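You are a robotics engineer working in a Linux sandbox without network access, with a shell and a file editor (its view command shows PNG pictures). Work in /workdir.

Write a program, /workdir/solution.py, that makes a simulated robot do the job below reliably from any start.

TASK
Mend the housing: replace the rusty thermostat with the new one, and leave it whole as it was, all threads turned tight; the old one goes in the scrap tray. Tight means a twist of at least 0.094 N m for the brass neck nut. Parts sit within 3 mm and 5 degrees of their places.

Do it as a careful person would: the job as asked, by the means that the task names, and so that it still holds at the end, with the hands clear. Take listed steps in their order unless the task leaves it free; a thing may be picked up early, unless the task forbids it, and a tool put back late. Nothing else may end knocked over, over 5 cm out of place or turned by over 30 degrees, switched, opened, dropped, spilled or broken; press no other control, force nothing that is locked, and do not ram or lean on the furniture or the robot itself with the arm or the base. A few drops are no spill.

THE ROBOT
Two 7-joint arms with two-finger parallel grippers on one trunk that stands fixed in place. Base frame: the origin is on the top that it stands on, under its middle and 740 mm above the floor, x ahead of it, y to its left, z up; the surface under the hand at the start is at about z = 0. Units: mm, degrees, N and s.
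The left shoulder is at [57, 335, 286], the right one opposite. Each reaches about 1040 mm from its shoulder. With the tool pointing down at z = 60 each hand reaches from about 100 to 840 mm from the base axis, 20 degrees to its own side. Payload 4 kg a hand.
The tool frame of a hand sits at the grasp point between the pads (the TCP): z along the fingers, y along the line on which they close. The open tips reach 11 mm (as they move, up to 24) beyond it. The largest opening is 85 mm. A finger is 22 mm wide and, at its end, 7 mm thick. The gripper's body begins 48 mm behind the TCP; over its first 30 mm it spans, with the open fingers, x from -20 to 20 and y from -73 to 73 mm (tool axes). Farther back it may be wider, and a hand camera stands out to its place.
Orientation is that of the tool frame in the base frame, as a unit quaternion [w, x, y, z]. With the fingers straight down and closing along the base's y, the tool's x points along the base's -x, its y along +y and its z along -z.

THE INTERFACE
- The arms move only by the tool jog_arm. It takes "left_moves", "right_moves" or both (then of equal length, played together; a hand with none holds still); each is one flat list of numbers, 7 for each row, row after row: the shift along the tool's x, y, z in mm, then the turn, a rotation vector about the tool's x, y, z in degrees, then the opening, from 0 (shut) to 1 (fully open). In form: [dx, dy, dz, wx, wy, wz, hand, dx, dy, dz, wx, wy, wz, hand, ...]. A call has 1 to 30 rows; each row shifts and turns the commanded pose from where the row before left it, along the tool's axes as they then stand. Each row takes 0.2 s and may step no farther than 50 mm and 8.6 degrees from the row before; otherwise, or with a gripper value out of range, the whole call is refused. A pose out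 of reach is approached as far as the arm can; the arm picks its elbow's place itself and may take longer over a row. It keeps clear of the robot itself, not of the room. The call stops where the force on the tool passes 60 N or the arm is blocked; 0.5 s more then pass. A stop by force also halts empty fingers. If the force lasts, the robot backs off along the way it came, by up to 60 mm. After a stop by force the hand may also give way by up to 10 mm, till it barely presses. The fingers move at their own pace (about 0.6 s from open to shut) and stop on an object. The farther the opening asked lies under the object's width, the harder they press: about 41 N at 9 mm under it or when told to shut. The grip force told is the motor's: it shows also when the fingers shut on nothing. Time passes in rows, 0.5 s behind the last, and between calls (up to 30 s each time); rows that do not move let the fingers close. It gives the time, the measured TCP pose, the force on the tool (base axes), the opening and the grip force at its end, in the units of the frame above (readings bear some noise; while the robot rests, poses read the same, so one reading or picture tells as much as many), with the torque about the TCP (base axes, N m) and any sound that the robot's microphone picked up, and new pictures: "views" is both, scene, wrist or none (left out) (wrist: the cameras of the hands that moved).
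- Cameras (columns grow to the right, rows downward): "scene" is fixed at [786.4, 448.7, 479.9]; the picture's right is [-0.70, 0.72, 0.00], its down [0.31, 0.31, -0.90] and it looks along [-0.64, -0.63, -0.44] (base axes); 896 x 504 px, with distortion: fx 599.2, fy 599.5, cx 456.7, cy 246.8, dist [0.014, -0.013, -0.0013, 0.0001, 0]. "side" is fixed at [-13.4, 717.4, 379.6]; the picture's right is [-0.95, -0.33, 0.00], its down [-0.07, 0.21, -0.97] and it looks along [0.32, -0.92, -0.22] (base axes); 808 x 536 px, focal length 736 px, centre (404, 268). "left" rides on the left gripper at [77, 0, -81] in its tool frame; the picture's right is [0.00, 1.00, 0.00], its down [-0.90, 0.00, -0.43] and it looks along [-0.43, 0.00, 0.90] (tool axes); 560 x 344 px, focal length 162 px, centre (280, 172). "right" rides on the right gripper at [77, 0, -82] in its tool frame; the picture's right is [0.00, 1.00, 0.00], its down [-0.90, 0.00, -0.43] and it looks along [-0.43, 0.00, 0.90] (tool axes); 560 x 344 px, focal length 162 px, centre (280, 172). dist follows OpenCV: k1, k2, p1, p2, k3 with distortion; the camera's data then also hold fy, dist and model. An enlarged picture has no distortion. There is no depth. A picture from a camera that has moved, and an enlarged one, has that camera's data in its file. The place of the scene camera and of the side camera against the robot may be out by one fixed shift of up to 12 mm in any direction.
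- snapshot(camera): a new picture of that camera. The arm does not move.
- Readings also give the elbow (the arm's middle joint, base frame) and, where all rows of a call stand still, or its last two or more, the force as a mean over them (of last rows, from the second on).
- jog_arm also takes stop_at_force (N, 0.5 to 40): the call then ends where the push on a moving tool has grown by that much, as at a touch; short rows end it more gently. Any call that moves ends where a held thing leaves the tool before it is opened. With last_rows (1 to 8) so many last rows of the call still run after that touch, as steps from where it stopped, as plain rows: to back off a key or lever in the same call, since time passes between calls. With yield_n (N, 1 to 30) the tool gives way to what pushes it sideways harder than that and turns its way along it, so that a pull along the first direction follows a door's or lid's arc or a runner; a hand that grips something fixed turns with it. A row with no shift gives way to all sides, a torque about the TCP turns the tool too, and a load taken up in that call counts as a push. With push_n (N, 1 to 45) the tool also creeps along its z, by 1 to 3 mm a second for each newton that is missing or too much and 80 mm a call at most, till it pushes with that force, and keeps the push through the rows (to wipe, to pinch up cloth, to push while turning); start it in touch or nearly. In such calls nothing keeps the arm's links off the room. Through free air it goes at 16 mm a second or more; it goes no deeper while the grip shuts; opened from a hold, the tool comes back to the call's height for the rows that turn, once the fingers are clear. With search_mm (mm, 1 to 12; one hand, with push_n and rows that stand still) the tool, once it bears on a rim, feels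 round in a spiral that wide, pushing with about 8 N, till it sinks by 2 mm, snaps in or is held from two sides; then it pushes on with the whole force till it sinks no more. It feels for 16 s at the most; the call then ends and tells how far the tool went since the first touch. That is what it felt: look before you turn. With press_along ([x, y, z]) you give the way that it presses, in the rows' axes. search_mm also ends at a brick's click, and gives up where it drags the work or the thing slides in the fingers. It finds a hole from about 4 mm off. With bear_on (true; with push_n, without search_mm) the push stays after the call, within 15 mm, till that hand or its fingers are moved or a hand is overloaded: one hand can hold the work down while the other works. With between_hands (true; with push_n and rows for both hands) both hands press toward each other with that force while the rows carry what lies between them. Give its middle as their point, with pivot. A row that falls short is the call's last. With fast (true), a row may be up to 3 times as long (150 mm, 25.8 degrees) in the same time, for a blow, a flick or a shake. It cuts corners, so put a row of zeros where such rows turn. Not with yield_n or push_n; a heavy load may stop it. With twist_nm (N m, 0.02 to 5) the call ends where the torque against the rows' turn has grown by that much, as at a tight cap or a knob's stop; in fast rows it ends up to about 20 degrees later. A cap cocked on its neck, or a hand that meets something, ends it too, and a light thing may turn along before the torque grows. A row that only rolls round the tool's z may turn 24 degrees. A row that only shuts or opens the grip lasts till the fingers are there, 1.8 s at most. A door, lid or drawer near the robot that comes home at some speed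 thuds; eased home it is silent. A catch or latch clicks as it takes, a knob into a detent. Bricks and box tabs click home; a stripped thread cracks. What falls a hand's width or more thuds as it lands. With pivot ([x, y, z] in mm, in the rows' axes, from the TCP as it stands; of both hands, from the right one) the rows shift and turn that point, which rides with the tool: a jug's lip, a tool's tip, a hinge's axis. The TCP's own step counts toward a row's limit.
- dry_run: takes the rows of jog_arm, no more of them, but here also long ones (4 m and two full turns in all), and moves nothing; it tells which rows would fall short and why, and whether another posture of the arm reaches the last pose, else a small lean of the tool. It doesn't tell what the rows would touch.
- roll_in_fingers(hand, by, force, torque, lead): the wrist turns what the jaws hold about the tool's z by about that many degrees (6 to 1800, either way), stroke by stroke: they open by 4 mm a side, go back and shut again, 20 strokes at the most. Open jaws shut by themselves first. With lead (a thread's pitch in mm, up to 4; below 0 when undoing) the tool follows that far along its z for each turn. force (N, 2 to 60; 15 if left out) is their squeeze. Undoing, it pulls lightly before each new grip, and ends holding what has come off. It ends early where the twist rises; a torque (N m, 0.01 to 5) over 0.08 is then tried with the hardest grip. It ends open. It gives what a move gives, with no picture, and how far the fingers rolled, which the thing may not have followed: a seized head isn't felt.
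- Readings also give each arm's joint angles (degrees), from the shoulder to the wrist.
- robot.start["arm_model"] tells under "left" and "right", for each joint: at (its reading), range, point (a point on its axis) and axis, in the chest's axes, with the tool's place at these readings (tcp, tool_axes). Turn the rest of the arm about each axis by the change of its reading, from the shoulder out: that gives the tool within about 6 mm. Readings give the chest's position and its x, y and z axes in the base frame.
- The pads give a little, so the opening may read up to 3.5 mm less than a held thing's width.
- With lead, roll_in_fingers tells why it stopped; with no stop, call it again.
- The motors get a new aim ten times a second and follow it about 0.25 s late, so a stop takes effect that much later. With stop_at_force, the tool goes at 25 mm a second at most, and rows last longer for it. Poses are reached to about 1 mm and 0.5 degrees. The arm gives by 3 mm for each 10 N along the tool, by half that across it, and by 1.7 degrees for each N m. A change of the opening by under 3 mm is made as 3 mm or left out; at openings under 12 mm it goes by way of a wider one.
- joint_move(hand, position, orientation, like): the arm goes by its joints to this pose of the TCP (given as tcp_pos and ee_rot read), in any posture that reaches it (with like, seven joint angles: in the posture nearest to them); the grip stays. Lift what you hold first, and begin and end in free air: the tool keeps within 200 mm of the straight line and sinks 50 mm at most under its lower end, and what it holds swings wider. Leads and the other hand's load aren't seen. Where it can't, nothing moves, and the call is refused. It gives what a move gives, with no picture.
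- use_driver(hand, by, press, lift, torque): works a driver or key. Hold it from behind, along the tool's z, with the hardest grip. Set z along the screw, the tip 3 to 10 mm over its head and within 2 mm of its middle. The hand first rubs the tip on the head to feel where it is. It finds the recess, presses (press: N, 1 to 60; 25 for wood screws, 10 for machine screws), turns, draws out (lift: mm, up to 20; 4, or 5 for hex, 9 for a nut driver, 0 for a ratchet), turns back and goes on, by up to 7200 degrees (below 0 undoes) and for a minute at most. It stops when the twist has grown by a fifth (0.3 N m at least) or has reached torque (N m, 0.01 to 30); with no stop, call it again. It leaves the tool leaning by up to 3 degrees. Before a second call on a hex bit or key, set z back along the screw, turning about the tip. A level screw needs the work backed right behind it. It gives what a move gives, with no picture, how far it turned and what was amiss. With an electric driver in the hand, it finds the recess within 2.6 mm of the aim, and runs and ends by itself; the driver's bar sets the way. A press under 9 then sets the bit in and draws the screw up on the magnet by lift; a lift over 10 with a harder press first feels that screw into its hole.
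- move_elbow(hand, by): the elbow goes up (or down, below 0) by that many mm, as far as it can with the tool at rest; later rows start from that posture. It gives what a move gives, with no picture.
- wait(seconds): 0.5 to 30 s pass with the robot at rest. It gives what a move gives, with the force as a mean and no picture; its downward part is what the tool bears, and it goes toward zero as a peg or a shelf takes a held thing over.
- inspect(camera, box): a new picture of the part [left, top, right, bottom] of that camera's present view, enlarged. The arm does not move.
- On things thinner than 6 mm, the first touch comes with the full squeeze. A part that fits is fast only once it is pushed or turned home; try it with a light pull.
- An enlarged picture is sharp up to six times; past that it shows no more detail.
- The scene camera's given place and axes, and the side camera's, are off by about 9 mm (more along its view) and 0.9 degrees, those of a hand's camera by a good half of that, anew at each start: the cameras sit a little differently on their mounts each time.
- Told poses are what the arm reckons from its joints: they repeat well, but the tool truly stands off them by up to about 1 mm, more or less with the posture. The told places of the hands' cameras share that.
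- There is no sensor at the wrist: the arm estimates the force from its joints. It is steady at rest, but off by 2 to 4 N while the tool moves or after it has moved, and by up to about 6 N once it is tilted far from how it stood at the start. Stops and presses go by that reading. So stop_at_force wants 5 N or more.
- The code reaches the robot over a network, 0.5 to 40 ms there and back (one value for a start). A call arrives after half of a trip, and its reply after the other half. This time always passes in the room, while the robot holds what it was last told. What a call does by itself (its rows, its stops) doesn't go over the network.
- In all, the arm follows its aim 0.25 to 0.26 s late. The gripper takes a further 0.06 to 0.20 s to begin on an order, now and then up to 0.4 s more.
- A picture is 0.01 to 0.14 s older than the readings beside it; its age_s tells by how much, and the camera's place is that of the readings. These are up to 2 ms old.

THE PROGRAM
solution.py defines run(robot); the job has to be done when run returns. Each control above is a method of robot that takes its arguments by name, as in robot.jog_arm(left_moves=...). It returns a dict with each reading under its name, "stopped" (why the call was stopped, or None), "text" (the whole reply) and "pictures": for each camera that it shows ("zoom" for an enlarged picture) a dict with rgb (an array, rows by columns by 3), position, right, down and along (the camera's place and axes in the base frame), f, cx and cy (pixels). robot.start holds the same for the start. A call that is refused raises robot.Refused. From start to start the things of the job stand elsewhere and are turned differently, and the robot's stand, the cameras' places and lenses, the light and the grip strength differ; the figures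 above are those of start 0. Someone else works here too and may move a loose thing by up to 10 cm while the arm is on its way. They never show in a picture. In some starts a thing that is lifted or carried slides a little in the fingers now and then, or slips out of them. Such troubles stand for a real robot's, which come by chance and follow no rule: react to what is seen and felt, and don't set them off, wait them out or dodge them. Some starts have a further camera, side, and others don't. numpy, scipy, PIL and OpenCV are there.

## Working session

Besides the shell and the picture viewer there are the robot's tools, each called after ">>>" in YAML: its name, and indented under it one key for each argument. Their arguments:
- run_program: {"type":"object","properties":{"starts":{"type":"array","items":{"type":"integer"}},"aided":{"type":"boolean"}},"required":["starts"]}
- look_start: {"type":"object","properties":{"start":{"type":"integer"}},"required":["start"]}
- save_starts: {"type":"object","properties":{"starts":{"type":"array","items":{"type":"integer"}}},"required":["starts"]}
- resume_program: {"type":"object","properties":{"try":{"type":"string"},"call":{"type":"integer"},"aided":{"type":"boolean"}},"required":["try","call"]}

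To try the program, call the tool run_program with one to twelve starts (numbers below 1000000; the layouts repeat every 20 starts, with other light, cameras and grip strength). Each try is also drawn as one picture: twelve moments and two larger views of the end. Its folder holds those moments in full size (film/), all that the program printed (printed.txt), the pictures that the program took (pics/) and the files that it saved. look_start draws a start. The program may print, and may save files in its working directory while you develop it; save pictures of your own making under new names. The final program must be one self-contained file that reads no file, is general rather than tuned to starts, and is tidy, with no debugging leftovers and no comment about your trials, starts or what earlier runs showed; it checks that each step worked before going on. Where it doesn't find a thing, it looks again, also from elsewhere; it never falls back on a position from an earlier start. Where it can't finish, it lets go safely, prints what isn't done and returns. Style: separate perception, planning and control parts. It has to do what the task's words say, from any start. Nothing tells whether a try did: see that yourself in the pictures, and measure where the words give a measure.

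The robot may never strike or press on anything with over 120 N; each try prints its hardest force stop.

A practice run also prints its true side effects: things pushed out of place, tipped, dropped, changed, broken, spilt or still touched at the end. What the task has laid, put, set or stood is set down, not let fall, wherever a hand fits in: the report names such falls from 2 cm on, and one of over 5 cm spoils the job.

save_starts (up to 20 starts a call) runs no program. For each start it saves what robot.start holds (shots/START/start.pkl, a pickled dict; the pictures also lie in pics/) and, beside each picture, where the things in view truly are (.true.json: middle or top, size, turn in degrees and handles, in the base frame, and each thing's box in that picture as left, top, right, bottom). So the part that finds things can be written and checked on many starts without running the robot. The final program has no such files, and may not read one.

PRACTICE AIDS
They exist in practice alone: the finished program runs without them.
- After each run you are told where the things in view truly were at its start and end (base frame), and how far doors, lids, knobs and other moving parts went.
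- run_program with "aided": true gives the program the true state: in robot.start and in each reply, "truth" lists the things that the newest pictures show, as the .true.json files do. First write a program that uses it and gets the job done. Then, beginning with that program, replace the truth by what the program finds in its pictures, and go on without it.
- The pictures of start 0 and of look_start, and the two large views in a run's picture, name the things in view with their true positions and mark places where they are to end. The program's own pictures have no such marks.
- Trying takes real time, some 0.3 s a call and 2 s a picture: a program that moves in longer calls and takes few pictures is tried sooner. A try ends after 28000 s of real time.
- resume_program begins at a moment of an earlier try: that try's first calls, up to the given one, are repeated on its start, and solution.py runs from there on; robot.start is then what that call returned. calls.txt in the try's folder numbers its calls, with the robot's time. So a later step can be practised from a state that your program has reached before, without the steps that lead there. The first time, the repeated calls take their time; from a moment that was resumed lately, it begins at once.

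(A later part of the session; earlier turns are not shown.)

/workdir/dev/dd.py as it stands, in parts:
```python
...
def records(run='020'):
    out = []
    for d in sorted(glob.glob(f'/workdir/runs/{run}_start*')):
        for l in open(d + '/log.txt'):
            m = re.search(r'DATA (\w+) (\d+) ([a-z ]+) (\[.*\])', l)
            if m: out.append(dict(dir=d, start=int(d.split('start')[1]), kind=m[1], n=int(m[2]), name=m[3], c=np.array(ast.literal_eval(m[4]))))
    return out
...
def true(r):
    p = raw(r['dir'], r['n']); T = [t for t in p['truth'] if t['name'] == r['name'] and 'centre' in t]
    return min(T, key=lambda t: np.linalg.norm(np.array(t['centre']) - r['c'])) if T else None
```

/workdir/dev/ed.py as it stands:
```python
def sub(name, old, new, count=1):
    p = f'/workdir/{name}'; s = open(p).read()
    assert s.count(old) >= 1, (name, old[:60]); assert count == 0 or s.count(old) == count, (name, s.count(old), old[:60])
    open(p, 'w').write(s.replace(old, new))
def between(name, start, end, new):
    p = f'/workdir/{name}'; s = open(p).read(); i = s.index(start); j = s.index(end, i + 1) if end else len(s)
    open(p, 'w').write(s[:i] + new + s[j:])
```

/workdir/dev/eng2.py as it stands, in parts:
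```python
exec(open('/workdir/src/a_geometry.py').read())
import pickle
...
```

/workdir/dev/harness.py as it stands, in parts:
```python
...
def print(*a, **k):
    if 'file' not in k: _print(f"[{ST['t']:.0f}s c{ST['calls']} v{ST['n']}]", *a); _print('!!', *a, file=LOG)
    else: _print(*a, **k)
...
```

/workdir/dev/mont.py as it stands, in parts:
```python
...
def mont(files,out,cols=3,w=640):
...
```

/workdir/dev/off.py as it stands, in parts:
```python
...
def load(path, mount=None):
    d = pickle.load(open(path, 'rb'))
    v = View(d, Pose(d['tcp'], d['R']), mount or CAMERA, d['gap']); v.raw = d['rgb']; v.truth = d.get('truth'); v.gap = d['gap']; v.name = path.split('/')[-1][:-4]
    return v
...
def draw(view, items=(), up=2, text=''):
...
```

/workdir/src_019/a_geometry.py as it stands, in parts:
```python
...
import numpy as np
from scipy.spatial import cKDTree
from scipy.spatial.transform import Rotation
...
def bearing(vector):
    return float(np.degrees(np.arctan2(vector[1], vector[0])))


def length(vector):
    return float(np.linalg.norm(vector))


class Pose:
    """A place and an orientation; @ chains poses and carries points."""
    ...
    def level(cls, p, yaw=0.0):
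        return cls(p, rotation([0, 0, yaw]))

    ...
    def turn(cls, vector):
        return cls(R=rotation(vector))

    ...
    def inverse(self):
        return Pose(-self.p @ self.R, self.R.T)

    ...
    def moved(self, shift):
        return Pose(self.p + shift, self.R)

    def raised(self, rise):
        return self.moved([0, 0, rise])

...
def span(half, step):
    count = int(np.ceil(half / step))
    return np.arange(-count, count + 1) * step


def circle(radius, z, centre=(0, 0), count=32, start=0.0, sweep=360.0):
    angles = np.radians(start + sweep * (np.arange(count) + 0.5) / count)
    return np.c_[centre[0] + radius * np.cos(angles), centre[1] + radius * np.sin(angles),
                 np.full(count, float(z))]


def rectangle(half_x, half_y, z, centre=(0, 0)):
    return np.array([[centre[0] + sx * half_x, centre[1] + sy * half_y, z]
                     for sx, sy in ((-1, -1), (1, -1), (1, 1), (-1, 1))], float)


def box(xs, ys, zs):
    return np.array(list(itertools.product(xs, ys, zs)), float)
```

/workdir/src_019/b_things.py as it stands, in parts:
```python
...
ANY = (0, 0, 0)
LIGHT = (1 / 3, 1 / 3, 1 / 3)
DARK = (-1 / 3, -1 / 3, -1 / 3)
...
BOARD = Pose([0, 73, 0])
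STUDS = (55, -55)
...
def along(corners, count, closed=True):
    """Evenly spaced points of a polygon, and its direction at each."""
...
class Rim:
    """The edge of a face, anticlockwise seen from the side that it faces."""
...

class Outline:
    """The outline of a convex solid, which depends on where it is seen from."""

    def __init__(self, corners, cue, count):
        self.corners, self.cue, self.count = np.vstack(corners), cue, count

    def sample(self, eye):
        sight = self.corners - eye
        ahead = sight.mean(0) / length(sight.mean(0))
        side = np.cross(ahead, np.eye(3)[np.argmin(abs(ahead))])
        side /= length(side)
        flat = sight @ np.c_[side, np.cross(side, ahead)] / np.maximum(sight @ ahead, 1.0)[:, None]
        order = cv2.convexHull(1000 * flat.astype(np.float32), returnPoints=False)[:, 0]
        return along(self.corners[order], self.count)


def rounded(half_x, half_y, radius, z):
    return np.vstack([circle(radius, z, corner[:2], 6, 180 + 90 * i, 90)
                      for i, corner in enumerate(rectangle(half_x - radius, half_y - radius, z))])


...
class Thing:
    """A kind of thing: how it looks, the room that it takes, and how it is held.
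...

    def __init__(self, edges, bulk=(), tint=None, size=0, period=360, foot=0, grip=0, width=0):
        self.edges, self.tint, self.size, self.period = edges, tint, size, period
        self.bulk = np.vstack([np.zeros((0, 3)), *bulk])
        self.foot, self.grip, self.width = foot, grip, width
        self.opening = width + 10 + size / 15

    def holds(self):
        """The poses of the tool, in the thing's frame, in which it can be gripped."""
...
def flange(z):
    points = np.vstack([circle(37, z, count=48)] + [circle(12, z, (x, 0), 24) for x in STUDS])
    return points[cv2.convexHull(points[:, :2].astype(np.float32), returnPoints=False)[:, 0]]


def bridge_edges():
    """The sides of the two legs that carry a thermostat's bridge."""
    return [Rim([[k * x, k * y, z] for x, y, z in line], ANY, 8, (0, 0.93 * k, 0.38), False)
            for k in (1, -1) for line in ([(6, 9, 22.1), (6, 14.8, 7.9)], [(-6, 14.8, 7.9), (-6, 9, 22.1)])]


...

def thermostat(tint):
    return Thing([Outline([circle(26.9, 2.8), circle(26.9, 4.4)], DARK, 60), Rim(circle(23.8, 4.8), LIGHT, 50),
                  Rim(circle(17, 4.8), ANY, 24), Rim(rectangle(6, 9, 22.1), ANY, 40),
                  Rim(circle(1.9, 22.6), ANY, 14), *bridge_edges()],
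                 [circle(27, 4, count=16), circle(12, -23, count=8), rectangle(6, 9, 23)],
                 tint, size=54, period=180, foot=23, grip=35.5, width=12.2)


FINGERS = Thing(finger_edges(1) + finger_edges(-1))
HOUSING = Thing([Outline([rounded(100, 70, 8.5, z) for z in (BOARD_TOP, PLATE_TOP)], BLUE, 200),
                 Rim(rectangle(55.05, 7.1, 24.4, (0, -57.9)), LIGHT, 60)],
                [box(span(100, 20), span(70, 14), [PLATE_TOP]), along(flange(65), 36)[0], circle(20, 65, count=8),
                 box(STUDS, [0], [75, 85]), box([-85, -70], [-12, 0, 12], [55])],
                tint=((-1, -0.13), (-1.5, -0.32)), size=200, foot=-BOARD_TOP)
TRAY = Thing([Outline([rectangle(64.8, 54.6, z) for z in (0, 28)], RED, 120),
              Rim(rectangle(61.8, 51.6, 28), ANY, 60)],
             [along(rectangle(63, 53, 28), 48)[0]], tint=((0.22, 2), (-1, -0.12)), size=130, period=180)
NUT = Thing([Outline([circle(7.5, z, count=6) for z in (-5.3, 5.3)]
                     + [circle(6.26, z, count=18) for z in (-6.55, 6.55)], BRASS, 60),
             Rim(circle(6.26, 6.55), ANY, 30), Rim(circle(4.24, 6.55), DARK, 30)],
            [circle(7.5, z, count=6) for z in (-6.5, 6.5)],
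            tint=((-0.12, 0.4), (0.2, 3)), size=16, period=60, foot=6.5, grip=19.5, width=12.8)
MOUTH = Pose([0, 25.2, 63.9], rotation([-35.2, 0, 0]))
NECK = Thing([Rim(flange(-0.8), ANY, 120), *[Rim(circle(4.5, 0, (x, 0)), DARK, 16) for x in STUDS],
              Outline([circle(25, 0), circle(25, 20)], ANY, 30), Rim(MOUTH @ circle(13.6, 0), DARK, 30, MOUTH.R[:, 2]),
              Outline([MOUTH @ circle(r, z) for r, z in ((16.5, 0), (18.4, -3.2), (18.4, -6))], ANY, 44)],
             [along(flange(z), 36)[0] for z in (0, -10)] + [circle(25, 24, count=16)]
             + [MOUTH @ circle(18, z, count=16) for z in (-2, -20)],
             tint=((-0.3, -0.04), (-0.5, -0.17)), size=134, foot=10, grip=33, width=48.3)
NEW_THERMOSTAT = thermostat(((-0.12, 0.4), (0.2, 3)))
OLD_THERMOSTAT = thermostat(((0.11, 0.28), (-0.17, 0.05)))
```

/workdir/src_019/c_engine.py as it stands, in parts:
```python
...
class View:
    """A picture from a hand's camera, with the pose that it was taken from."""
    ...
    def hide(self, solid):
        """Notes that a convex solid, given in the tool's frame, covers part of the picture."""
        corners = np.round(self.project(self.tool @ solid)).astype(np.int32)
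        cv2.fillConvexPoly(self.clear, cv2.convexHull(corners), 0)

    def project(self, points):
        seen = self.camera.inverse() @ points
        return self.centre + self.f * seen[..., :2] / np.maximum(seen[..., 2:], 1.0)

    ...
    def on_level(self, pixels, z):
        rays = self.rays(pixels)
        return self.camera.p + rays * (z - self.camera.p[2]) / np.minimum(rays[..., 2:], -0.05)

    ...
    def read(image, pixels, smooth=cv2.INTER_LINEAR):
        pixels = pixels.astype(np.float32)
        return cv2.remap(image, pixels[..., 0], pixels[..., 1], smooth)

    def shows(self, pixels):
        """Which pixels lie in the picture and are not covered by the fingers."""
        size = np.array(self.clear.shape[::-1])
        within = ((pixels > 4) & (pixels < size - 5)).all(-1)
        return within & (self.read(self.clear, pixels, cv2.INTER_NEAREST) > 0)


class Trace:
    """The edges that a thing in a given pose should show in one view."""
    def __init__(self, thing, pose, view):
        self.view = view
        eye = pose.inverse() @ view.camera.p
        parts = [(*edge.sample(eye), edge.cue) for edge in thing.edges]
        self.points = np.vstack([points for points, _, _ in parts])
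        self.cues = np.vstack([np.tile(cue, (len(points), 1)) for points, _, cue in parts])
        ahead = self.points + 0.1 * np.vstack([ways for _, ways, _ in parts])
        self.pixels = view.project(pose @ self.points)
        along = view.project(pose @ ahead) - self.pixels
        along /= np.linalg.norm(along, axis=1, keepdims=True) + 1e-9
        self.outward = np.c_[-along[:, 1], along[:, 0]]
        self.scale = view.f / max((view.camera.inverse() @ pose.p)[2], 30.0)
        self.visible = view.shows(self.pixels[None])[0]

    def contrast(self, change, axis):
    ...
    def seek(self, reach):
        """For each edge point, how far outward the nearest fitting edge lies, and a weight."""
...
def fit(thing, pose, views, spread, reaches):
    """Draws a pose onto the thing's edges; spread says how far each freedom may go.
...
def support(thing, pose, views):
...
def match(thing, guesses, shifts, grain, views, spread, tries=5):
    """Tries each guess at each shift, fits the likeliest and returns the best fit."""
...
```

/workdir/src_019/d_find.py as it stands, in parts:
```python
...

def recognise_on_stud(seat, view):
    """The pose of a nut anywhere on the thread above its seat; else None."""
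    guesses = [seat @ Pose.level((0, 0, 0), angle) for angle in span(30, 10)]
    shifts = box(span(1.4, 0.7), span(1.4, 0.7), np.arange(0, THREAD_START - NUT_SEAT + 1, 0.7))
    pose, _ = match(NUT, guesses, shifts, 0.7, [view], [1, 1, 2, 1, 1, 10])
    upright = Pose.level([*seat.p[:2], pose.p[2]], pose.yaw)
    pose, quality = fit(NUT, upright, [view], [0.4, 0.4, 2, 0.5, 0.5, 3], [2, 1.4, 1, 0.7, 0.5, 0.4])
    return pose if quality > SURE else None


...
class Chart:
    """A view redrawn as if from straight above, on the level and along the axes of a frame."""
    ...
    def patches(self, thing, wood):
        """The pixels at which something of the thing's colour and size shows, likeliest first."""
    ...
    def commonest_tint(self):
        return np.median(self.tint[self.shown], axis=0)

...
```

```bash
cd /workdir; python - <<'EOF'
import sys; sys.path.insert(0,'dev')
from ed import *
sub('src/a_geometry.py','from scipy.spatial import cKDTree','from scipy.spatial import ConvexHull, cKDTree')
B='src/b_things.py'
between(B,'class Outline:','def rounded(','''class Solid:
    """A convex part.  Its outline depends on where it is seen from, and it hides what lies behind it."""

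    def __init__(self, corners, cue, count):
        self.corners, self.cue, self.count = np.vstack(corners), cue, count
        self.planes = np.unique(ConvexHull(self.corners).equations.round(2), axis=0)

    def sample(self, eye):
        sight = self.corners - eye
        ahead = sight.mean(0) / length(sight.mean(0))
        side = np.cross(ahead, np.eye(3)[np.argmin(abs(ahead))])
        side /= length(side)
        flat = sight @ np.c_[side, np.cross(side, ahead)] / np.maximum(sight @ ahead, 1.0)[:, None]
        order = cv2.convexHull(1000 * flat.astype(np.float32), returnPoints=False)[:, 0]
        return along(self.corners[order], self.count)

    def hides(self, points, eye):
        outside = points @ self.planes[:, :3].T + self.planes[:, 3] + 0.9
        rate = (eye - points) @ self.planes[:, :3].T + 1e-9
        crossing = -outside / rate
        return np.where(rate < 0, crossing, 0).max(1) < np.where(rate > 0, crossing, 1).min(1)


def rims(corners, cue, count):
    """The edges of a face and of its mirror image below the origin."""
    return [Rim(corners, cue, count), Rim(corners * [1, -1, -1], cue, count, (0, 0, -1))]


''')
s=open('/workdir/'+B).read().replace('Outline(','Solid('); open('/workdir/'+B,'w').write(s)
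sub(B,'''        self.edges, self.tint, self.size, self.period = edges, tint, size, period
''','''        self.edges, self.tint, self.size, self.period = edges, tint, size, period
        self.solids = [edge for edge in edges if isinstance(edge, Solid)]
''')
between(B,'def thermostat(tint):','FINGERS =','''def thermostat(tint):
    return Thing([Solid([circle(26.9, 2.6), circle(26.9, 4.6)], DARK, 60), Rim(circle(23.8, 4.8), LIGHT, 50),
                  Rim(circle(17, 4.8), ANY, 24), Rim(rectangle(6, 9, 22.1), ANY, 40),
                  Rim(circle(1.9, 22.6), ANY, 14), *bridge_edges(),
                  Solid([rectangle(4.5, 15, z) for z in (2, -20)] + [circle(12.5, -20, count=16)], ANY, 36),
                  Rim(circle(23.8, 2.4)[::-1], LIGHT, 50, (0, 0, -1)), Rim(circle(6, -23)[::-1], ANY, 20, (0, 0, -1))],
                 [circle(27, 4, count=16), circle(12, -23, count=8), rectangle(6, 9, 23)],
                 tint, size=54, period=180, foot=23, grip=35.5, width=12.2)


''')
sub(B,"Rim(circle(6.26, 6.55), ANY, 30), Rim(circle(4.24, 6.55), DARK, 30)],","*rims(circle(6.26, 6.55), ANY, 30), *rims(circle(4.24, 6.55), DARK, 30)],")
between(B,'NECK = Thing(','             [along(flange(z), 36)','''NECK = Thing([Rim(flange(-0.8), ANY, 100), Solid([flange(-0.8), flange(-9.2)], ANY, 60),
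              *[Rim(circle(4.5, 0, (x, 0)), DARK, 16) for x in STUDS],
              Solid([circle(r, z, count=20) for r, z in ((25, 0), (25, 20), (23, 27), (19, 33))], ANY, 40),
              Solid([MOUTH @ circle(16.5, z, count=20) for z in (-6, -40)], ANY, 36),
              Solid([MOUTH @ circle(r, z, count=20) for r, z in ((16.5, 0), (18.4, -3.2), (18.4, -6))], ANY, 44),
              Rim(MOUTH @ circle(13.6, 0), DARK, 30, MOUTH.R[:, 2])],
''')
sub('src/c_engine.py','''        self.visible = view.shows(self.pixels[None])[0]
''','''        self.visible = view.shows(self.pixels[None])[0]
''')
between('src/c_engine.py',"        self.points = np.vstack([points for","        self.pixels = view.project(pose @ self.points)",'''        points = np.vstack([points for points, _, _ in parts])
        bare = np.ones(len(points), bool)
        for solid in thing.solids:
            bare &= ~solid.hides(points, eye)
        self.points = points[bare]
        self.cues = np.vstack([np.tile(cue, (len(points), 1)) for points, _, cue in parts])[bare]
        ahead = self.points + 0.1 * np.vstack([ways for _, ways, _ in parts])[bare]
''')
EOF
cat > dev/t12.py <<'EOF'
import sys; sys.path.insert(0,'/workdir/dev')
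from off import *; from dd import *; import time
TH = {'brass neck nut': NUT, 'outlet neck': NECK, 'new thermostat': NEW_THERMOSTAT, 'rusty thermostat': OLD_THERMOSTAT, 'water housing': HOUSING, 'scrap tray': TRAY}
CENTRE = {'water housing': [0, 0, 48.5], 'scrap tray': [0, 0, 14], 'outlet neck': [0, .5, 31.5]}
def view(d, n):
    p = raw(d, n); v = View(p, Pose(p['tcp'], p['R']), Pose(*p['mount']), p['gap']); v.raw = p['rgb']; v.truth = p['truth']; v.name = f"{d.split('start')[1]} v{n}"; return v
def groups():
    out = []
    for r in records():
        if r['kind'] == 'far': out.append(dict(r, near=[], t=true(r)))
        elif r['kind'] == 'zoom': out[-1]['zoom'] = r['n']
        else: out[-1]['near'].append(r['n'])
    return out
if __name__ == '__main__':
    for name, com in (('outlet neck', [0, 3, 11]),):
        th = TH[name]; P = np.vstack([s.corners for s in th.solids]); H = ConvexHull(P)
        from scipy.optimize import minimize
        res = {}
        for d0 in Rotation.random(300, random_state=1).apply([0, 0, 1]):
            f = lambda d: ((P - com) @ (d / length(d))).max()
            r = minimize(f, d0, method='Nelder-Mead', options=dict(initial_simplex=d0 + np.vstack([np.zeros(3), .05 * np.eye(3)]))); d = r.x / length(r.x)
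            k = (int(round(np.degrees(np.arccos(-d[2])) / 3) * 3), int(round(bearing(d) / 6) * 6) if d[2] > -.99 else 0); res.setdefault(k, []).append(r.fun)
        for k in sorted(res): print(k, len(res[k]), round(min(res[k]), 1))
EOF
python dev/t12.py
```

```text
(0, 0) 83 20.2
(36, 60) 1 36.4
(90, 60) 12 34.2
(90, 66) 12 34.2
(90, 72) 9 34.3
(90, 84) 3 34.4
(90, 90) 9 34.4
(90, 96) 2 34.4
(90, 108) 8 34.3
(90, 114) 12 34.2
(90, 120) 20 34.2
(114, -120) 1 31.1
(117, -120) 10 30.1
(117, -114) 1 30.1
(117, -108) 18 30.1
(117, -90) 15 30.2
(117, -72) 38 30.1
(117, -60) 12 30.1
(123, -120) 5 30.1
(123, -108) 2 30.2
(123, -90) 5 30.3
(123, -72) 1 30.2
(123, -60) 19 30.1
(123, 162) 1 47.3
(144, 90) 1 56.0
```

```bash
cd /workdir; python - <<'EOF'
import sys; sys.path.insert(0,'dev')
from ed import *
B='src/b_things.py'
sub(B,'''    def __init__(self, edges, bulk=(), tint=None, size=0, period=360, foot=0, grip=0, width=0):''','''    def __init__(self, edges, bulk=(), tint=None, size=0, period=360, foot=0, grip=0, width=0, lies=()):''')
sub(B,'''        self.opening = width + 10 + size / 15
''','''        self.opening = width + 10 + size / 15
        self.lies = [Pose.turn([0, tilt, 0]) @ Pose.turn([0, 0, -side]) for tilt, sides in lies for side in sides]
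''')
sub(B,"tint, size=54, period=180, foot=23, grip=35.5, width=12.2)","""tint, size=54, period=180, foot=23, grip=35.5, width=12.2,
                 lies=[(30, (0, 90)), (62, range(0, 180, 30)), (136, range(0, 180, 45))])""")
sub(B,"size=16, period=60, foot=6.5, grip=19.5, width=12.8)","size=16, period=60, foot=6.5, grip=19.5, width=12.8, lies=[(90, [0])])")
sub(B,"size=134, foot=10, grip=33, width=48.3)","""size=134, foot=10, grip=33, width=48.3,
             lies=[(18, range(0, 360, 90)), (90, (62, 90, 118)), (104, (62, 118)), (118, (-62, -90, -118))])""")
sub('src/d_find.py','def recognise_on_stud(','''def recognise_fallen(thing, ground, views, loose):
    """The pose of a thing that lies, any way up, within loose mm of a point on the ground; else None."""
    guesses = []
    for lie in thing.lies:
        bulk = lie @ thing.bulk
        lie = lie.moved(-np.r_[bulk.mean(0)[:2], bulk[:, 2].min()])
        guesses += [Pose.level(ground, yaw) @ lie for yaw in range(0, 360, 15)]
    grain = loose / 5
    shifts = box(span(loose, grain), span(loose, grain), [0])
    pose, quality = match(thing, guesses, shifts, grain, views, [8, 8, 8, 12, 12, 12], tries=12)
    return pose, quality


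def recognise_on_stud(''')
EOF
cat > dev/t13.py <<'EOF'
from t12 import *
rng = np.random.default_rng(int(sys.argv[2]) if len(sys.argv) > 2 else 0); ims = []
for g in groups():
    t = g['t']; th = TH[g['name']]
    if not g['name'].endswith(sys.argv[1]) or t['tilt'] in (0, 180) or not g['near']: continue
    vs = [view(g['dir'], n) for n in g['near']]; c = np.array(t['centre'])
    loose = th.size / 6 + 4; z = {7: 0, 31: 23}.get(int(c[2]), 12) if th is NUT else 12
    if c[2] > 61: z = 37
    t0 = time.time(); pose, q = recognise_fallen(th, np.r_[c[:2] + rng.uniform(-.5, .5, 2) * loose, z], vs, loose)
    print(vs[0].name, f"q {q:.2f} tilt {pose.tilt:.0f}/{t['tilt']} err {pose @ CENTRE.get(g['name'], [0, 0, 0]) - c} each {[round(support(th, pose, [v]), 2) for v in vs]} {time.time() - t0:.1f}s")
    ims += [draw(v, [(th, pose)], 2, f'{q:.2f}') for v in vs]
mont(ims, '/workdir/dev/m.png', 4, 450)
EOF
cd dev; python t13.py nut; python t13.py neck;  cp m.png m2.png; python t13.py stat
```

```text
200 v21 q 0.77 tilt 90/90 err [-0.1  -1.05  0.37] each [np.float64(0.93), np.float64(0.61)] 0.3s
202 v28 q 0.94 tilt 90/90 err [-0.23 -1.03 -0.04] each [np.float64(0.87), np.float64(0.97)] 0.3s
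204 v21 q 0.92 tilt 90/90 err [-0.23  0.27 -0.59] each [np.float64(0.88), np.float64(0.97)] 0.3s
207 v21 q 0.86 tilt 90/90 err [ 0.33 -0.48 -0.56] each [np.float64(0.89), np.float64(0.81)] 0.3s
207 v28 q 0.90 tilt 91/90 err [ 0.05 -0.32 -1.01] each [np.float64(0.78), np.float64(0.97)] 0.3s
208 v21 q 0.90 tilt 90/90 err [-0.26 -0.14 -0.32] each [np.float64(0.79), np.float64(0.96)] 0.3s
210 v28 q 0.86 tilt 90/90 err [-0.24 -0.28 -0.72] each [np.float64(0.98), np.float64(0.74)] 0.3s
218 v28 q 0.94 tilt 90/90 err [-0.08  0.11 -0.15] each [np.float64(0.87), np.float64(0.98)] 0.3s
201 v32 q 0.74 tilt 12/12 err [-0.28  0.17  0.43] each [np.float64(0.74), np.float64(0.74)] 2.9s
204 v32 q 0.68 tilt 88/88 err [ 0.08 -0.04  0.27] each [np.float64(0.65), np.float64(0.72)] 3.1s
208 v34 q 0.42 tilt 106/104 err [-1.29  0.87  0.63] each [np.float64(0.51), np.float64(0.33)] 3.2s
213 v32 q 0.31 tilt 90/102 err [-1.63 -1.48 -2.57] each [np.float64(0.34), np.float64(0.3)] 3.1s
201 v38 q 0.57 tilt 135/136 err [ 0.16  0.28 -0.1 ] each [np.float64(0.62), np.float64(0.52)] 2.7s
202 v40 q 0.81 tilt 30/30 err [ 0.29 -1.3   0.77] each [np.float64(0.88), np.float64(0.74)] 2.7s
204 v38 q 0.24 tilt 142/6 err [-3.46  0.2  -2.3 ] each [np.float64(0.27), np.float64(0.2)] 2.6s
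205 v29 q 0.72 tilt 63/62 err [0.84 0.13 0.61] each [np.float64(0.84), np.float64(0.57)] 2.7s
207 v42 q 0.81 tilt 62/62 err [ 0.46 -0.01  0.02] each [np.float64(0.74), np.float64(0.88)] 2.7s
208 v46 q 0.66 tilt 62/62 err [-0.26  0.86 -0.98] each [np.float64(0.73), np.float64(0.46)] 2.6s
210 v44 q 0.82 tilt 30/30 err [-0.09  0.1   0.42] each [np.float64(0.79), np.float64(0.86)] 2.7s
213 v38 q 0.81 tilt 22/22 err [0.73 0.69 0.59] each [np.float64(0.85), np.float64(0.77)] 2.9s
213 v44 q 0.85 tilt 30/30 err [0.16 0.1  0.54] each [np.float64(0.89), np.float64(0.83)] 2.7s
214 v38 q 0.69 tilt 63/62 err [0.3  0.51 0.42] each [np.float64(0.8), np.float64(0.53)] 2.5s
```

View /workdir/dev/m2.png

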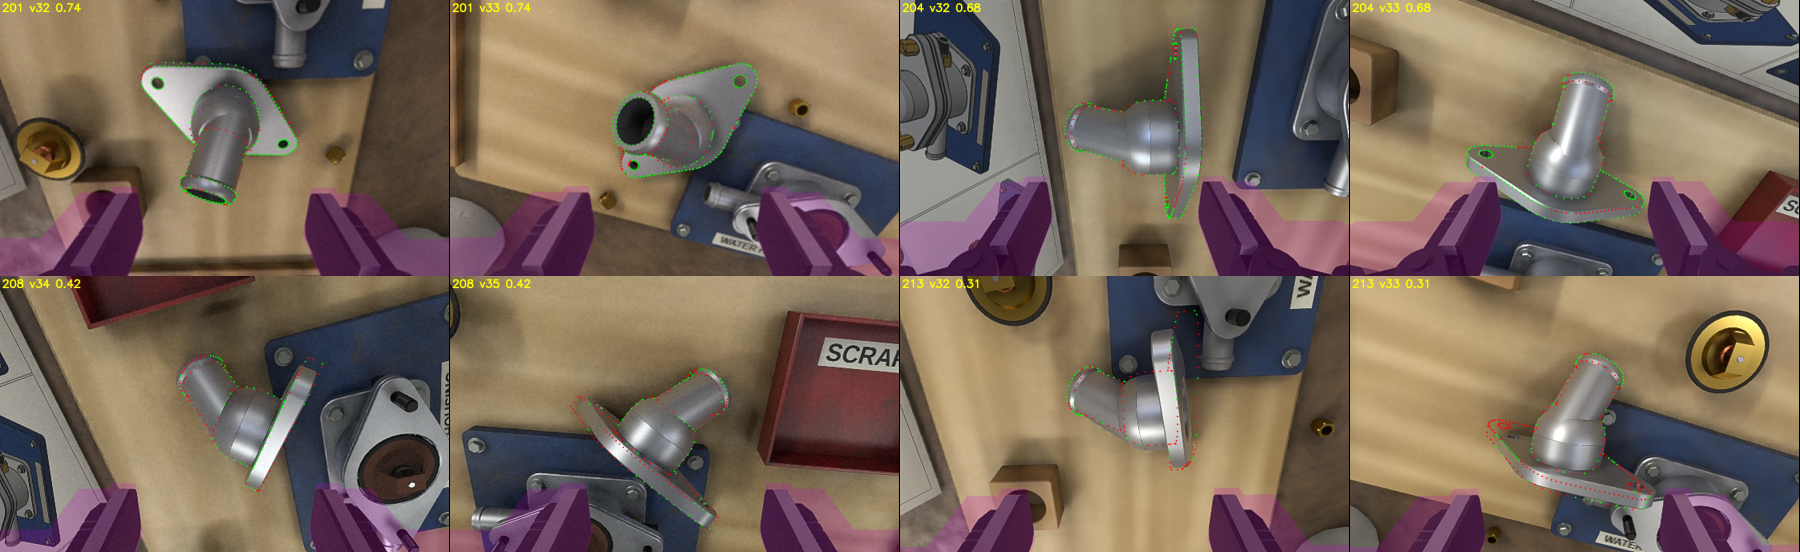

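```bash
cd /workdir; python - <<'EOF'
import sys; sys.path.insert(0,'dev')
from ed import *
sub('src/d_find.py','''    pose, quality = match(thing, guesses, shifts, grain, views, [8, 8, 8, 12, 12, 12], tries=12)
    return pose, quality
''','''    spread, middle = [8, 8, 8, 12, 12, 12], Pose(thing.bulk.mean(0))
    best = match(thing, guesses, shifts, grain, views, spread, tries=12)
    shifts = box(*[span(grain, grain / 2)] * 3)
    for angle in (16, 10, 6):
        guesses = [best[0] @ middle @ Pose.turn(turn) @ middle.inverse() for turn in box(*[span(angle, angle)] * 3)]
        best = max(best, match(thing, guesses, shifts, grain / 2, views, spread, tries=8), key=lambda found: found[1])
    return best
''')
EOF
cd dev; python t13.py neck | sed 's/np.float64//g'; python t13.py neck 1| sed 's/np.float64//g';  cp m.png m2.png; python t13.py stat 1 | sed 's/np.float64//g'; python t13.py nut 1 | sed 's/np.float64//g'
```

```text
201 v32 q 0.74 tilt 12/12 err [-0.29  0.18  0.41] each [(0.74), (0.74)] 4.5s
204 v32 q 0.69 tilt 88/88 err [ 0.08 -0.05  0.26] each [(0.65), (0.72)] 4.1s
208 v34 q 0.47 tilt 106/104 err [-0.67  3.22 -3.84] each [(0.53), (0.41)] 3.8s
213 v32 q 0.61 tilt 101/102 err [0.27 0.6  0.76] each [(0.51), (0.66)] 4.1s
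201 v32 q 0.74 tilt 12/12 err [-0.28  0.18  0.43] each [(0.74), (0.74)] 5.1s
204 v32 q 0.69 tilt 88/88 err [ 0.08 -0.05  0.26] each [(0.65), (0.72)] 4.6s
208 v34 q 0.34 tilt 137/104 err [-34.1   -2.37 -25.8 ] each [(0.3), (0.37)] 4.2s
213 v32 q 0.29 tilt 102/102 err [-29.65 -30.07   2.01] each [(0.26), (0.33)] 3.9s
201 v38 q 0.60 tilt 134/136 err [-0.05  0.41 -0.45] each [(0.57), (0.62)] 3.5s
202 v40 q 0.81 tilt 30/30 err [ 0.3  -1.31  0.77] each [(0.88), (0.74)] 3.5s
204 v38 q 0.61 tilt 174/6 err [-1.41  0.38  7.19] each [(0.61), (0.61)] 2.9s
205 v29 q 0.74 tilt 63/62 err [0.88 0.15 0.66] each [(0.86), (0.57)] 3.4s
207 v42 q 0.81 tilt 62/62 err [ 0.47 -0.01  0.01] each [(0.75), (0.88)] 3.6s
208 v46 q 0.69 tilt 62/62 err [-0.24  0.53 -0.56] each [(0.75), (0.56)] 3.5s
210 v44 q 0.82 tilt 30/30 err [-0.09  0.1   0.42] each [(0.79), (0.86)] 3.6s
213 v38 q 0.81 tilt 22/22 err [0.73 0.69 0.59] each [(0.85), (0.77)] 3.3s
213 v44 q 0.85 tilt 30/30 err [0.16 0.1  0.54] each [(0.89), (0.83)] 3.4s
214 v38 q 0.69 tilt 63/62 err [0.31 0.51 0.42] each [(0.81), (0.53)] 3.1s
200 v21 q 0.78 tilt 90/90 err [-0.11 -1.07  0.4 ] each [(0.92), (0.63)] 1.0s
202 v28 q 0.94 tilt 90/90 err [-0.24 -1.04 -0.06] each [(0.9), (0.97)] 0.9s
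204 v21 q 0.92 tilt 90/90 err [-0.23  0.27 -0.6 ] each [(0.88), (0.97)] 1.0s
207 v21 q 0.86 tilt 90/90 err [ 0.33 -0.47 -0.58] each [(0.88), (0.83)] 0.9s
207 v28 q 0.91 tilt 90/90 err [ 0.06 -0.31 -0.98] each [(0.79), (0.97)] 0.9s
208 v21 q 0.91 tilt 90/90 err [-0.22 -0.14 -0.24] each [(0.81), (0.96)] 0.9s
210 v28 q 0.89 tilt 90/90 err [-0.21 -0.31 -0.73] each [(0.97), (0.8)] 1.1s
218 v28 q 0.95 tilt 90/90 err [-0.09  0.1  -0.17] each [(0.88), (0.98)] 1.0s
```

```bash
cd /workdir; python - <<'EOF'
import sys; sys.path.insert(0,'dev')
from ed import *
sub('src/d_find.py','range(0, 360, 15)]\n    grain = loose / 5','range(0, 360, 12)]\n    grain = loose / 7')
sub('src/d_find.py','spread, tries=12)','spread, tries=30)')
sub('src/b_things.py','lies=[(30, (0, 90))','lies=[(0, [0]), (30, (0, 90))')
sub('src/b_things.py','lies=[(90, [0])]','lies=[(0, [0]), (90, [0])]')
sub('src/b_things.py','lies=[(18, range(0, 360, 90)), (90, (62, 90, 118)), (104, (62, 118)), (118, (-62, -90, -118))]','''lies=[(0, [0]), (18, range(0, 360, 90)), *[(tilt, range(50, 131, 20)) for tilt in (88, 103)],
                   *[(tilt, range(-130, -49, 20)) for tilt in (106, 120)]]''')
EOF
cd dev; for k in 0 1 2; do python t13.py neck $k | sed 's/np.float64//g'; done
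```

```text
201 v32 q 0.74 tilt 12/12 err [-0.29  0.18  0.44] each [(0.74), (0.73)] 12.2s
204 v32 q 0.69 tilt 88/88 err [ 0.07 -0.05  0.26] each [(0.65), (0.72)] 11.4s
208 v34 q 0.56 tilt 104/104 err [ 1.   -0.13  0.81] each [(0.55), (0.57)] 12.2s
213 v32 q 0.61 tilt 101/102 err [0.28 0.6  0.77] each [(0.52), (0.66)] 11.9s
201 v32 q 0.74 tilt 12/12 err [-0.28  0.17  0.42] each [(0.74), (0.73)] 13.7s
204 v32 q 0.69 tilt 88/88 err [ 0.08 -0.05  0.27] each [(0.65), (0.72)] 12.9s
208 v34 q 0.47 tilt 106/104 err [-0.63  4.   -5.38] each [(0.55), (0.38)] 11.3s
213 v32 q 0.61 tilt 102/102 err [0.25 0.64 0.79] each [(0.54), (0.65)] 11.5s
201 v32 q 0.74 tilt 12/12 err [-0.29  0.18  0.42] each [(0.74), (0.73)] 12.2s
204 v32 q 0.68 tilt 88/88 err [ 0.08 -0.04  0.26] each [(0.65), (0.72)] 12.6s
208 v34 q 0.56 tilt 104/104 err [ 1.02 -0.11  0.81] each [(0.54), (0.56)] 12.0s
213 v32 q 0.61 tilt 101/102 err [0.28 0.61 0.78] each [(0.52), (0.66)] 11.5s
```

View /workdir/dev/m.png

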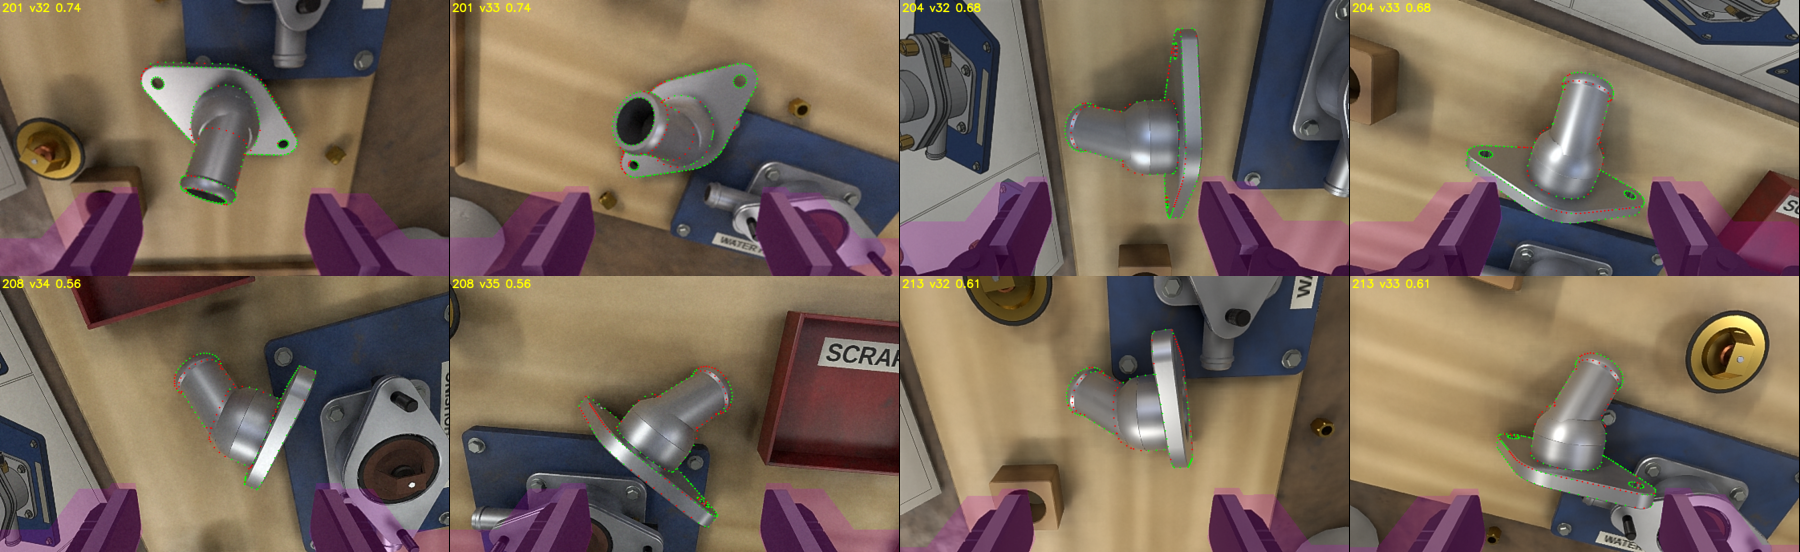

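```bash
cd /workdir/dev; cat > t14.py <<'EOF'
from t12 import *
import os
F = '/workdir/dev/fallen_poses.pkl'
if not os.path.exists(F):
    out = []
    for g in groups():
        t = g['t']; th = TH[g['name']]
        if th is NUT or not g['near']: continue
        vs = [view(g['dir'], n) for n in g['near']]; c = np.array(t['centre'])
        pose, q = recognise_fallen(th, np.r_[c[:2], 37 if c[2] > 61 else 12], vs, th.size / 6 + 4)
        print(vs[0].name, g['name'], round(q, 2), round(pose.tilt), t['tilt'])
        if abs(pose.tilt - t['tilt']) < 3: out.append((g['dir'], g['near'], g['name'], pose.p, pose.R))
    pickle.dump(out, open(F, 'wb'))
data = pickle.load(open(F, 'rb'))
for key in ('neck', 'stat'):
    rows = {}
    for d, ns, name, p, R in data:
        if not name.endswith(key): continue
        th = TH[name]; vs = [view(d, n) for n in ns]; pose, q = fit(th, Pose(p, R), vs, [3, 3, 3, 3, 3, 3], [2, 1.4, 1, .7, .5])
        for v in vs:
            for i, e in enumerate(th.edges):
                one = Thing([e]); one.solids = th.solids
                try: t = Trace(one, pose, v)
                except Exception: continue
                if len(t.points) == 0: continue
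                f, w = t.seek(2.0); P = MOUTH.inverse() @ t.points if key == 'neck' and i in (5, 6) else t.points
                for z, a, b, vis in zip(P[:, 2], f / t.scale, w, t.visible):
                    if vis: rows.setdefault((i, int(z // 5 * 5)), []).append((a, b))
    for k in sorted(rows):
        a = np.array(rows[k]); g = a[a[:, 1] > .5, 0]
        if len(a) > 15: print(key, k, len(a), f'found {len(g) / len(a):.2f} near {(abs(g) < .6).sum() / len(a):.2f}', np.percentile(g, [25, 50, 75]).round(2) if len(g) else '')
EOF
python t14.py
```

```text
200 v34 new thermostat 0.87 0 0
201 v32 outlet neck 0.74 12 12
201 v38 rusty thermostat 0.59 134 136
202 v34 outlet neck 0.71 0 0
202 v40 rusty thermostat 0.81 30 30
204 v32 outlet neck 0.69 88 88
204 v38 rusty thermostat 0.79 6 6
205 v29 new thermostat 0.74 63 62
207 v34 outlet neck 0.64 0 0
207 v42 new thermostat 0.81 62 62
208 v34 outlet neck 0.56 104 104
208 v40 rusty thermostat 0.84 0 0
208 v46 new thermostat 0.69 62 62
210 v38 rusty thermostat 0.84 0 0
210 v44 new thermostat 0.82 30 30
213 v32 outlet neck 0.61 102 102
213 v38 rusty thermostat 0.81 22 22
213 v44 new thermostat 0.85 30 30
214 v32 outlet neck 0.72 0 0
214 v38 rusty thermostat 0.69 63 62
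214 v44 new thermostat 0.8 0 0
neck (0, -5) 995 found 0.98 near 0.69 [-0.69 -0.18 -0.01]
neck (1, -10) 341 found 0.99 near 0.50 [-1.41 -0.08  0.23]
neck (1, -5) 380 found 0.98 near 0.77 [-0.33 -0.09  0.05]
neck (2, 0) 190 found 0.95 near 0.86 [-0.31 -0.08  0.12]
neck (3, 0) 170 found 0.98 near 0.88 [-0.31 -0.09  0.09]
neck (4, 0) 184 found 0.94 near 0.76 [-0.38 -0.18  0.15]
neck (4, 5) 23 found 1.00 near 0.96 [-0.23 -0.04  0.11]
neck (4, 10) 26 found 1.00 near 0.92 [-0.08  0.04  0.2 ]
neck (4, 15) 24 found 1.00 near 1.00 [-0.18 -0.05  0.14]
neck (4, 20) 62 found 0.98 near 0.73 [-0.61 -0.37 -0.11]
neck (4, 25) 76 found 0.99 near 0.25 [-1.38 -0.89 -0.39]
neck (4, 30) 39 found 0.85 near 0.18 [-2.18 -1.22  0.02]
neck (5, -45) 50 found 0.44 near 0.10 [0.34 1.04 1.91]
neck (5, -40) 43 found 0.67 near 0.40 [0.2  0.32 0.85]
neck (5, -35) 27 found 0.93 near 0.56 [0.22 0.41 0.72]
neck (5, -30) 27 found 1.00 near 0.67 [0.18 0.39 0.61]
neck (5, -25) 30 found 0.93 near 0.63 [0.32 0.47 0.76]
neck (5, -20) 26 found 0.96 near 0.62 [0.23 0.36 0.67]
neck (5, -15) 22 found 1.00 near 0.55 [0.33 0.38 0.89]
neck (5, -10) 74 found 0.93 near 0.12 [0.57 0.88 1.31]
neck (6, -10) 204 found 0.93 near 0.55 [-0.47 -0.08  0.3 ]
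neck (6, -5) 146 found 0.97 near 0.67 [-0.75 -0.08  0.13]
neck (6, 0) 181 found 0.98 near 0.83 [-0.45 -0.22  0.  ]
neck (7, 55) 80 found 1.00 near 0.69 [-0.21  0.06  0.34]
neck (7, 60) 48 found 1.00 near 0.92 [-0.22 -0.05  0.2 ]
neck (7, 65) 64 found 1.00 near 0.84 [-0.33 -0.11  0.04]
neck (7, 70) 48 found 1.00 near 0.83 [-0.22 -0.    0.07]
stat (0, 0) 1604 found 0.97 near 0.91 [-0.15 -0.06  0.04]
stat (1, 0) 1200 found 0.98 near 0.95 [-0.07 -0.    0.06]
stat (2, 0) 595 found 0.80 near 0.63 [-0.13 -0.01  0.11]
stat (3, 20) 920 found 0.88 near 0.78 [-0.02  0.04  0.13]
stat (4, 20) 322 found 1.00 near 0.93 [-0.15 -0.02  0.13]
stat (5, 10) 21 found 1.00 near 0.95 [0.01 0.09 0.12]
stat (5, 15) 21 found 1.00 near 0.81 [-0.01  0.03  0.12]
stat (6, 10) 21 found 0.90 near 0.48 [0.05 0.19 1.11]
stat (6, 15) 21 found 0.95 near 0.57 [0.09 0.42 1.41]
stat (7, 5) 22 found 0.91 near 0.82 [-0.06  0.01  0.15]
stat (7, 10) 66 found 0.95 near 0.83 [-0.02  0.02  0.13]
stat (7, 15) 66 found 1.00 near 0.79 [-0.03  0.05  0.29]
stat (7, 20) 22 found 1.00 near 0.86 [-0.    0.06  0.16]
stat (8, 5) 22 found 0.73 near 0.59 [-0.1  -0.02  0.11]
stat (8, 10) 66 found 0.92 near 0.83 [-0.02  0.03  0.15]
stat (8, 15) 66 found 0.97 near 0.88 [-0.03  0.03  0.13]
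stat (8, 20) 22 found 0.95 near 0.91 [0.   0.08 0.12]
stat (9, -20) 195 found 0.96 near 0.43 [-0.95 -0.41  0.17]
stat (9, -15) 20 found 0.85 near 0.45 [-1.18 -0.57  0.01]
stat (9, -10) 18 found 0.89 near 0.39 [-0.59 -0.36  0.73]
stat (9, 0) 19 found 0.63 near 0.53 [-0.01  0.09  0.28]
stat (10, 0) 83 found 0.99 near 0.98 [-0.34 -0.21 -0.09]
stat (11, -25) 40 found 1.00 near 0.40 [-0.53 -0.03  1.31]
```

```bash
cd /workdir; python - <<'EOF'
import sys; sys.path.insert(0,'dev')
from ed import *
B='src/b_things.py'
sub(B,"((25, 0), (25, 20), (23, 27), (19, 33))","((24.9, 0), (24.9, 19.5), (22.2, 27), (17, 33))")
sub(B,"Solid([MOUTH @ circle(16.5, z, count=20) for z in (-6, -40)], ANY, 36)","Solid([MOUTH @ circle(16.9, z, count=20) for z in (-3.5, -45)], ANY, 40)")
sub(B,"Solid([rectangle(4.5, 15, z) for z in (2, -20)] + [circle(12.5, -20, count=16)], ANY, 36)","Solid([rectangle(4.5, 14.5, z) for z in (3.5, -19.5)] + [circle(12.2, -19.5, count=16)], ANY, 30)")
EOF
cd dev; python t14.py | awk '$2=="(4," || $2=="(5," || $2=="(9," || $2=="(6,"' | head -30; cat > t15.py <<'EOF'
from t12 import *
for g in groups():
    t = g['t']; th = TH[g['name']]; v = view(g['dir'], g['n']); c = np.array(t['centre'])
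    H = [x for x in v.truth if x['name'] == 'water housing'][0]; hp = Pose.level([*H['centre'][:2], 0], H['yaw']); board = hp @ BOARD
    wood = Chart(v, board.raised(12), 300, 150).commonest_tint()
    if th is NECK: v.hide(v.tool.inverse() @ hp @ HOUSING.bulk[HOUSING.bulk[:, 2] > 30])
    ch = Chart(v, board.moved(board.R @ [0, -60, 12 + th.foot]), 440, 220); px = ch.patches(th, wood)
    P = v.on_level(px, c[2]) if len(px) else np.zeros((0, 3)); d = np.linalg.norm(P - c, axis=1)
    k = d.argmin() if len(d) else -1
    print(g['start'], g['name'][:12], 'tilt', t['tilt'], 'rank', k, 'of', len(d), 'off', round(d[k], 1) if len(d) else None, 'before:', [np.round((hp.inverse() @ p)[:2]).astype(int).tolist() for p in P[:min(k, 5)]])
EOF
python t15.py
```

```text
neck (4, 0) 188 found 0.95 near 0.77 [-0.34 -0.07  0.24]
neck (4, 5) 26 found 1.00 near 0.88 [-0.17  0.12  0.28]
neck (4, 10) 25 found 1.00 near 0.92 [-0.02  0.06  0.28]
neck (4, 15) 73 found 0.97 near 0.92 [-0.19 -0.02  0.15]
neck (4, 20) 25 found 1.00 near 0.96 [-0.16  0.05  0.21]
neck (4, 25) 59 found 0.98 near 0.54 [-0.8  -0.37 -0.05]
neck (4, 30) 26 found 0.92 near 0.23 [-1.47 -0.46  0.66]
neck (5, -50) 55 found 0.55 near 0.16 [0.36 1.18 1.86]
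neck (5, -45) 18 found 0.94 near 0.67 [-0.19 -0.04  0.12]
neck (5, -40) 19 found 1.00 near 0.79 [-0.19 -0.    0.18]
neck (5, -35) 27 found 0.96 near 0.70 [-0.06  0.03  0.18]
neck (5, -30) 27 found 0.93 near 0.89 [-0.11  0.06  0.19]
neck (5, -25) 32 found 0.94 near 0.84 [-0.07  0.11  0.27]
neck (5, -20) 26 found 1.00 near 0.92 [-0.08  0.02  0.21]
neck (5, -15) 32 found 1.00 near 0.88 [0.04 0.16 0.32]
neck (5, -10) 17 found 1.00 near 0.18 [0.78 1.3  1.47]
neck (6, -10) 197 found 0.93 near 0.62 [-0.42 -0.06  0.27]
neck (6, -5) 148 found 0.96 near 0.64 [-0.86 -0.12  0.12]
neck (6, 0) 181 found 0.98 near 0.83 [-0.4  -0.22  0.01]
stat (4, 20) 322 found 1.00 near 0.94 [-0.15 -0.02  0.12]
stat (5, 10) 21 found 1.00 near 0.95 [0.01 0.1  0.14]
stat (5, 15) 21 found 1.00 near 0.81 [-0.    0.03  0.12]
stat (6, 10) 21 found 0.90 near 0.48 [0.05 0.19 1.11]
stat (6, 15) 21 found 0.95 near 0.57 [0.09 0.42 1.42]
stat (9, -20) 154 found 0.97 near 0.49 [-0.69 -0.12  0.48]
stat (9, -15) 17 found 0.88 near 0.35 [-1.02 -0.27  0.49]
stat (9, 0) 16 found 0.75 near 0.25 [-0.6   0.    1.18]
200 brass neck n tilt 90 rank 0 of 26 off 1.1 before: []
200 brass neck n tilt 90 rank 1 of 25 off 1.5 before: [[214, 54]]
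200 new thermost tilt 0 rank 0 of 8 off 2.0 before: []
201 brass neck n tilt 0 rank 8 of 15 off 93.9 before: [[-216, 163], [-170, 173], [-160, 207], [-140, 199], [-144, 173]]
201 brass neck n tilt 90 rank 0 of 13 off 1.1 before: []
201 outlet neck tilt 12 rank 0 of 3 off 22.3 before: []
201 rusty thermo tilt 136 rank 0 of 6 off 1.4 before: []
201 new thermost tilt 0 rank 0 of 4 off 2.0 before: []
202 brass neck n tilt 0 rank 8 of 21 off 2.1 before: [[-210, 167], [-60, 153], [-80, 141], [-72, 119], [-44, 129]]
202 brass neck n tilt 90 rank 0 of 26 off 0.9 before: []
202 outlet neck tilt 0 rank 0 of 3 off 11.8 before: []
202 rusty thermo tilt 30 rank 0 of 2 off 4.6 before: []
203 brass neck n tilt 180 rank 9 of 12 off 136.1 before: [[-204, 160], [-169, 166], [-138, 162], [-145, 193], [-153, 158]]
203 brass neck n tilt 180 rank 4 of 14 off 2.3 before: [[-172, 173], [-148, 199], [-140, 169], [-208, 167]]
203 outlet neck tilt 0 rank 0 of 6 off 12.1 before: []
203 new thermost tilt 0 rank 0 of 3 off 1.0 before: []
204 brass neck n tilt 90 rank 0 of 18 off 2.0 before: []
204 brass neck n tilt 0 rank 1 of 16 off 2.3 before: [[165, -6]]
204 outlet neck tilt 88 rank 1 of 5 off 53.5 before: [[47, -40]]
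204 rusty thermo tilt 6 rank 0 of 3 off 2.8 before: []
205 brass neck n tilt 0 rank 8 of 22 off 1.6 before: [[115, -20], [-80, 129], [-53, 119], [-54, 143], [-71, 144]]
205 new thermost tilt 62 rank 0 of 5 off 2.2 before: []
207 brass neck n tilt 90 rank 4 of 8 off 1.5 before: [[-110, 153], [-138, 137], [-108, 126], [-118, 122]]
207 brass neck n tilt 90 rank 0 of 9 off 1.5 before: []
207 outlet neck tilt 0 rank 0 of 5 off 0.7 before: []
207 new thermost tilt 62 rank 0 of 2 off 12.7 before: []
208 brass neck n tilt 90 rank 0 of 21 off 0.4 before: []
208 brass neck n tilt 0 rank 1 of 23 off 1.2 before: [[168, -113]]
208 outlet neck tilt 104 rank 0 of 4 off 29.7 before: []
208 rusty thermo tilt 0 rank 0 of 4 off 1.4 before: []
208 new thermost tilt 62 rank 0 of 7 off 3.6 before: []
210 brass neck n tilt 0 rank 1 of 11 off 161.7 before: [[-41, 143]]
210 brass neck n tilt 90 rank 0 of 12 off 1.1 before: []
210 outlet neck tilt 121 rank 1 of 3 off 25.2 before: [[-432, 33]]
210 rusty thermo tilt 0 rank 0 of 2 off 1.0 before: []
210 new thermost tilt 30 rank 0 of 3 off 2.4 before: []
213 brass neck n tilt 0 rank 0 of 22 off 3.0 before: []
213 brass neck n tilt 0 rank 1 of 23 off 1.6 before: [[173, -45]]
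213 outlet neck tilt 102 rank 0 of 5 off 21.6 before: []
213 rusty thermo tilt 22 rank 0 of 2 off 2.6 before: []
213 new thermost tilt 30 rank 0 of 8 off 1.1 before: []
214 brass neck n tilt 90 rank 0 of 10 off 0.3 before: []
214 brass neck n tilt 0 rank 5 of 10 off 49.9 before: [[208, 29], [-208, 167], [20, 139], [-4, 117], [-10, 147]]
214 outlet neck tilt 0 rank 1 of 4 off 20.6 before: [[-404, 33]]
214 rusty thermo tilt 62 rank 0 of 2 off 2.2 before: []
214 new thermost tilt 0 rank 0 of 2 off 17.0 before: []
218 brass neck n tilt 0 rank 0 of 15 off 1.2 before: []
218 brass neck n tilt 90 rank 0 of 17 off 1.5 before: []
218 outlet neck tilt 0 rank 0 of 6 off 11.1 before: []
```

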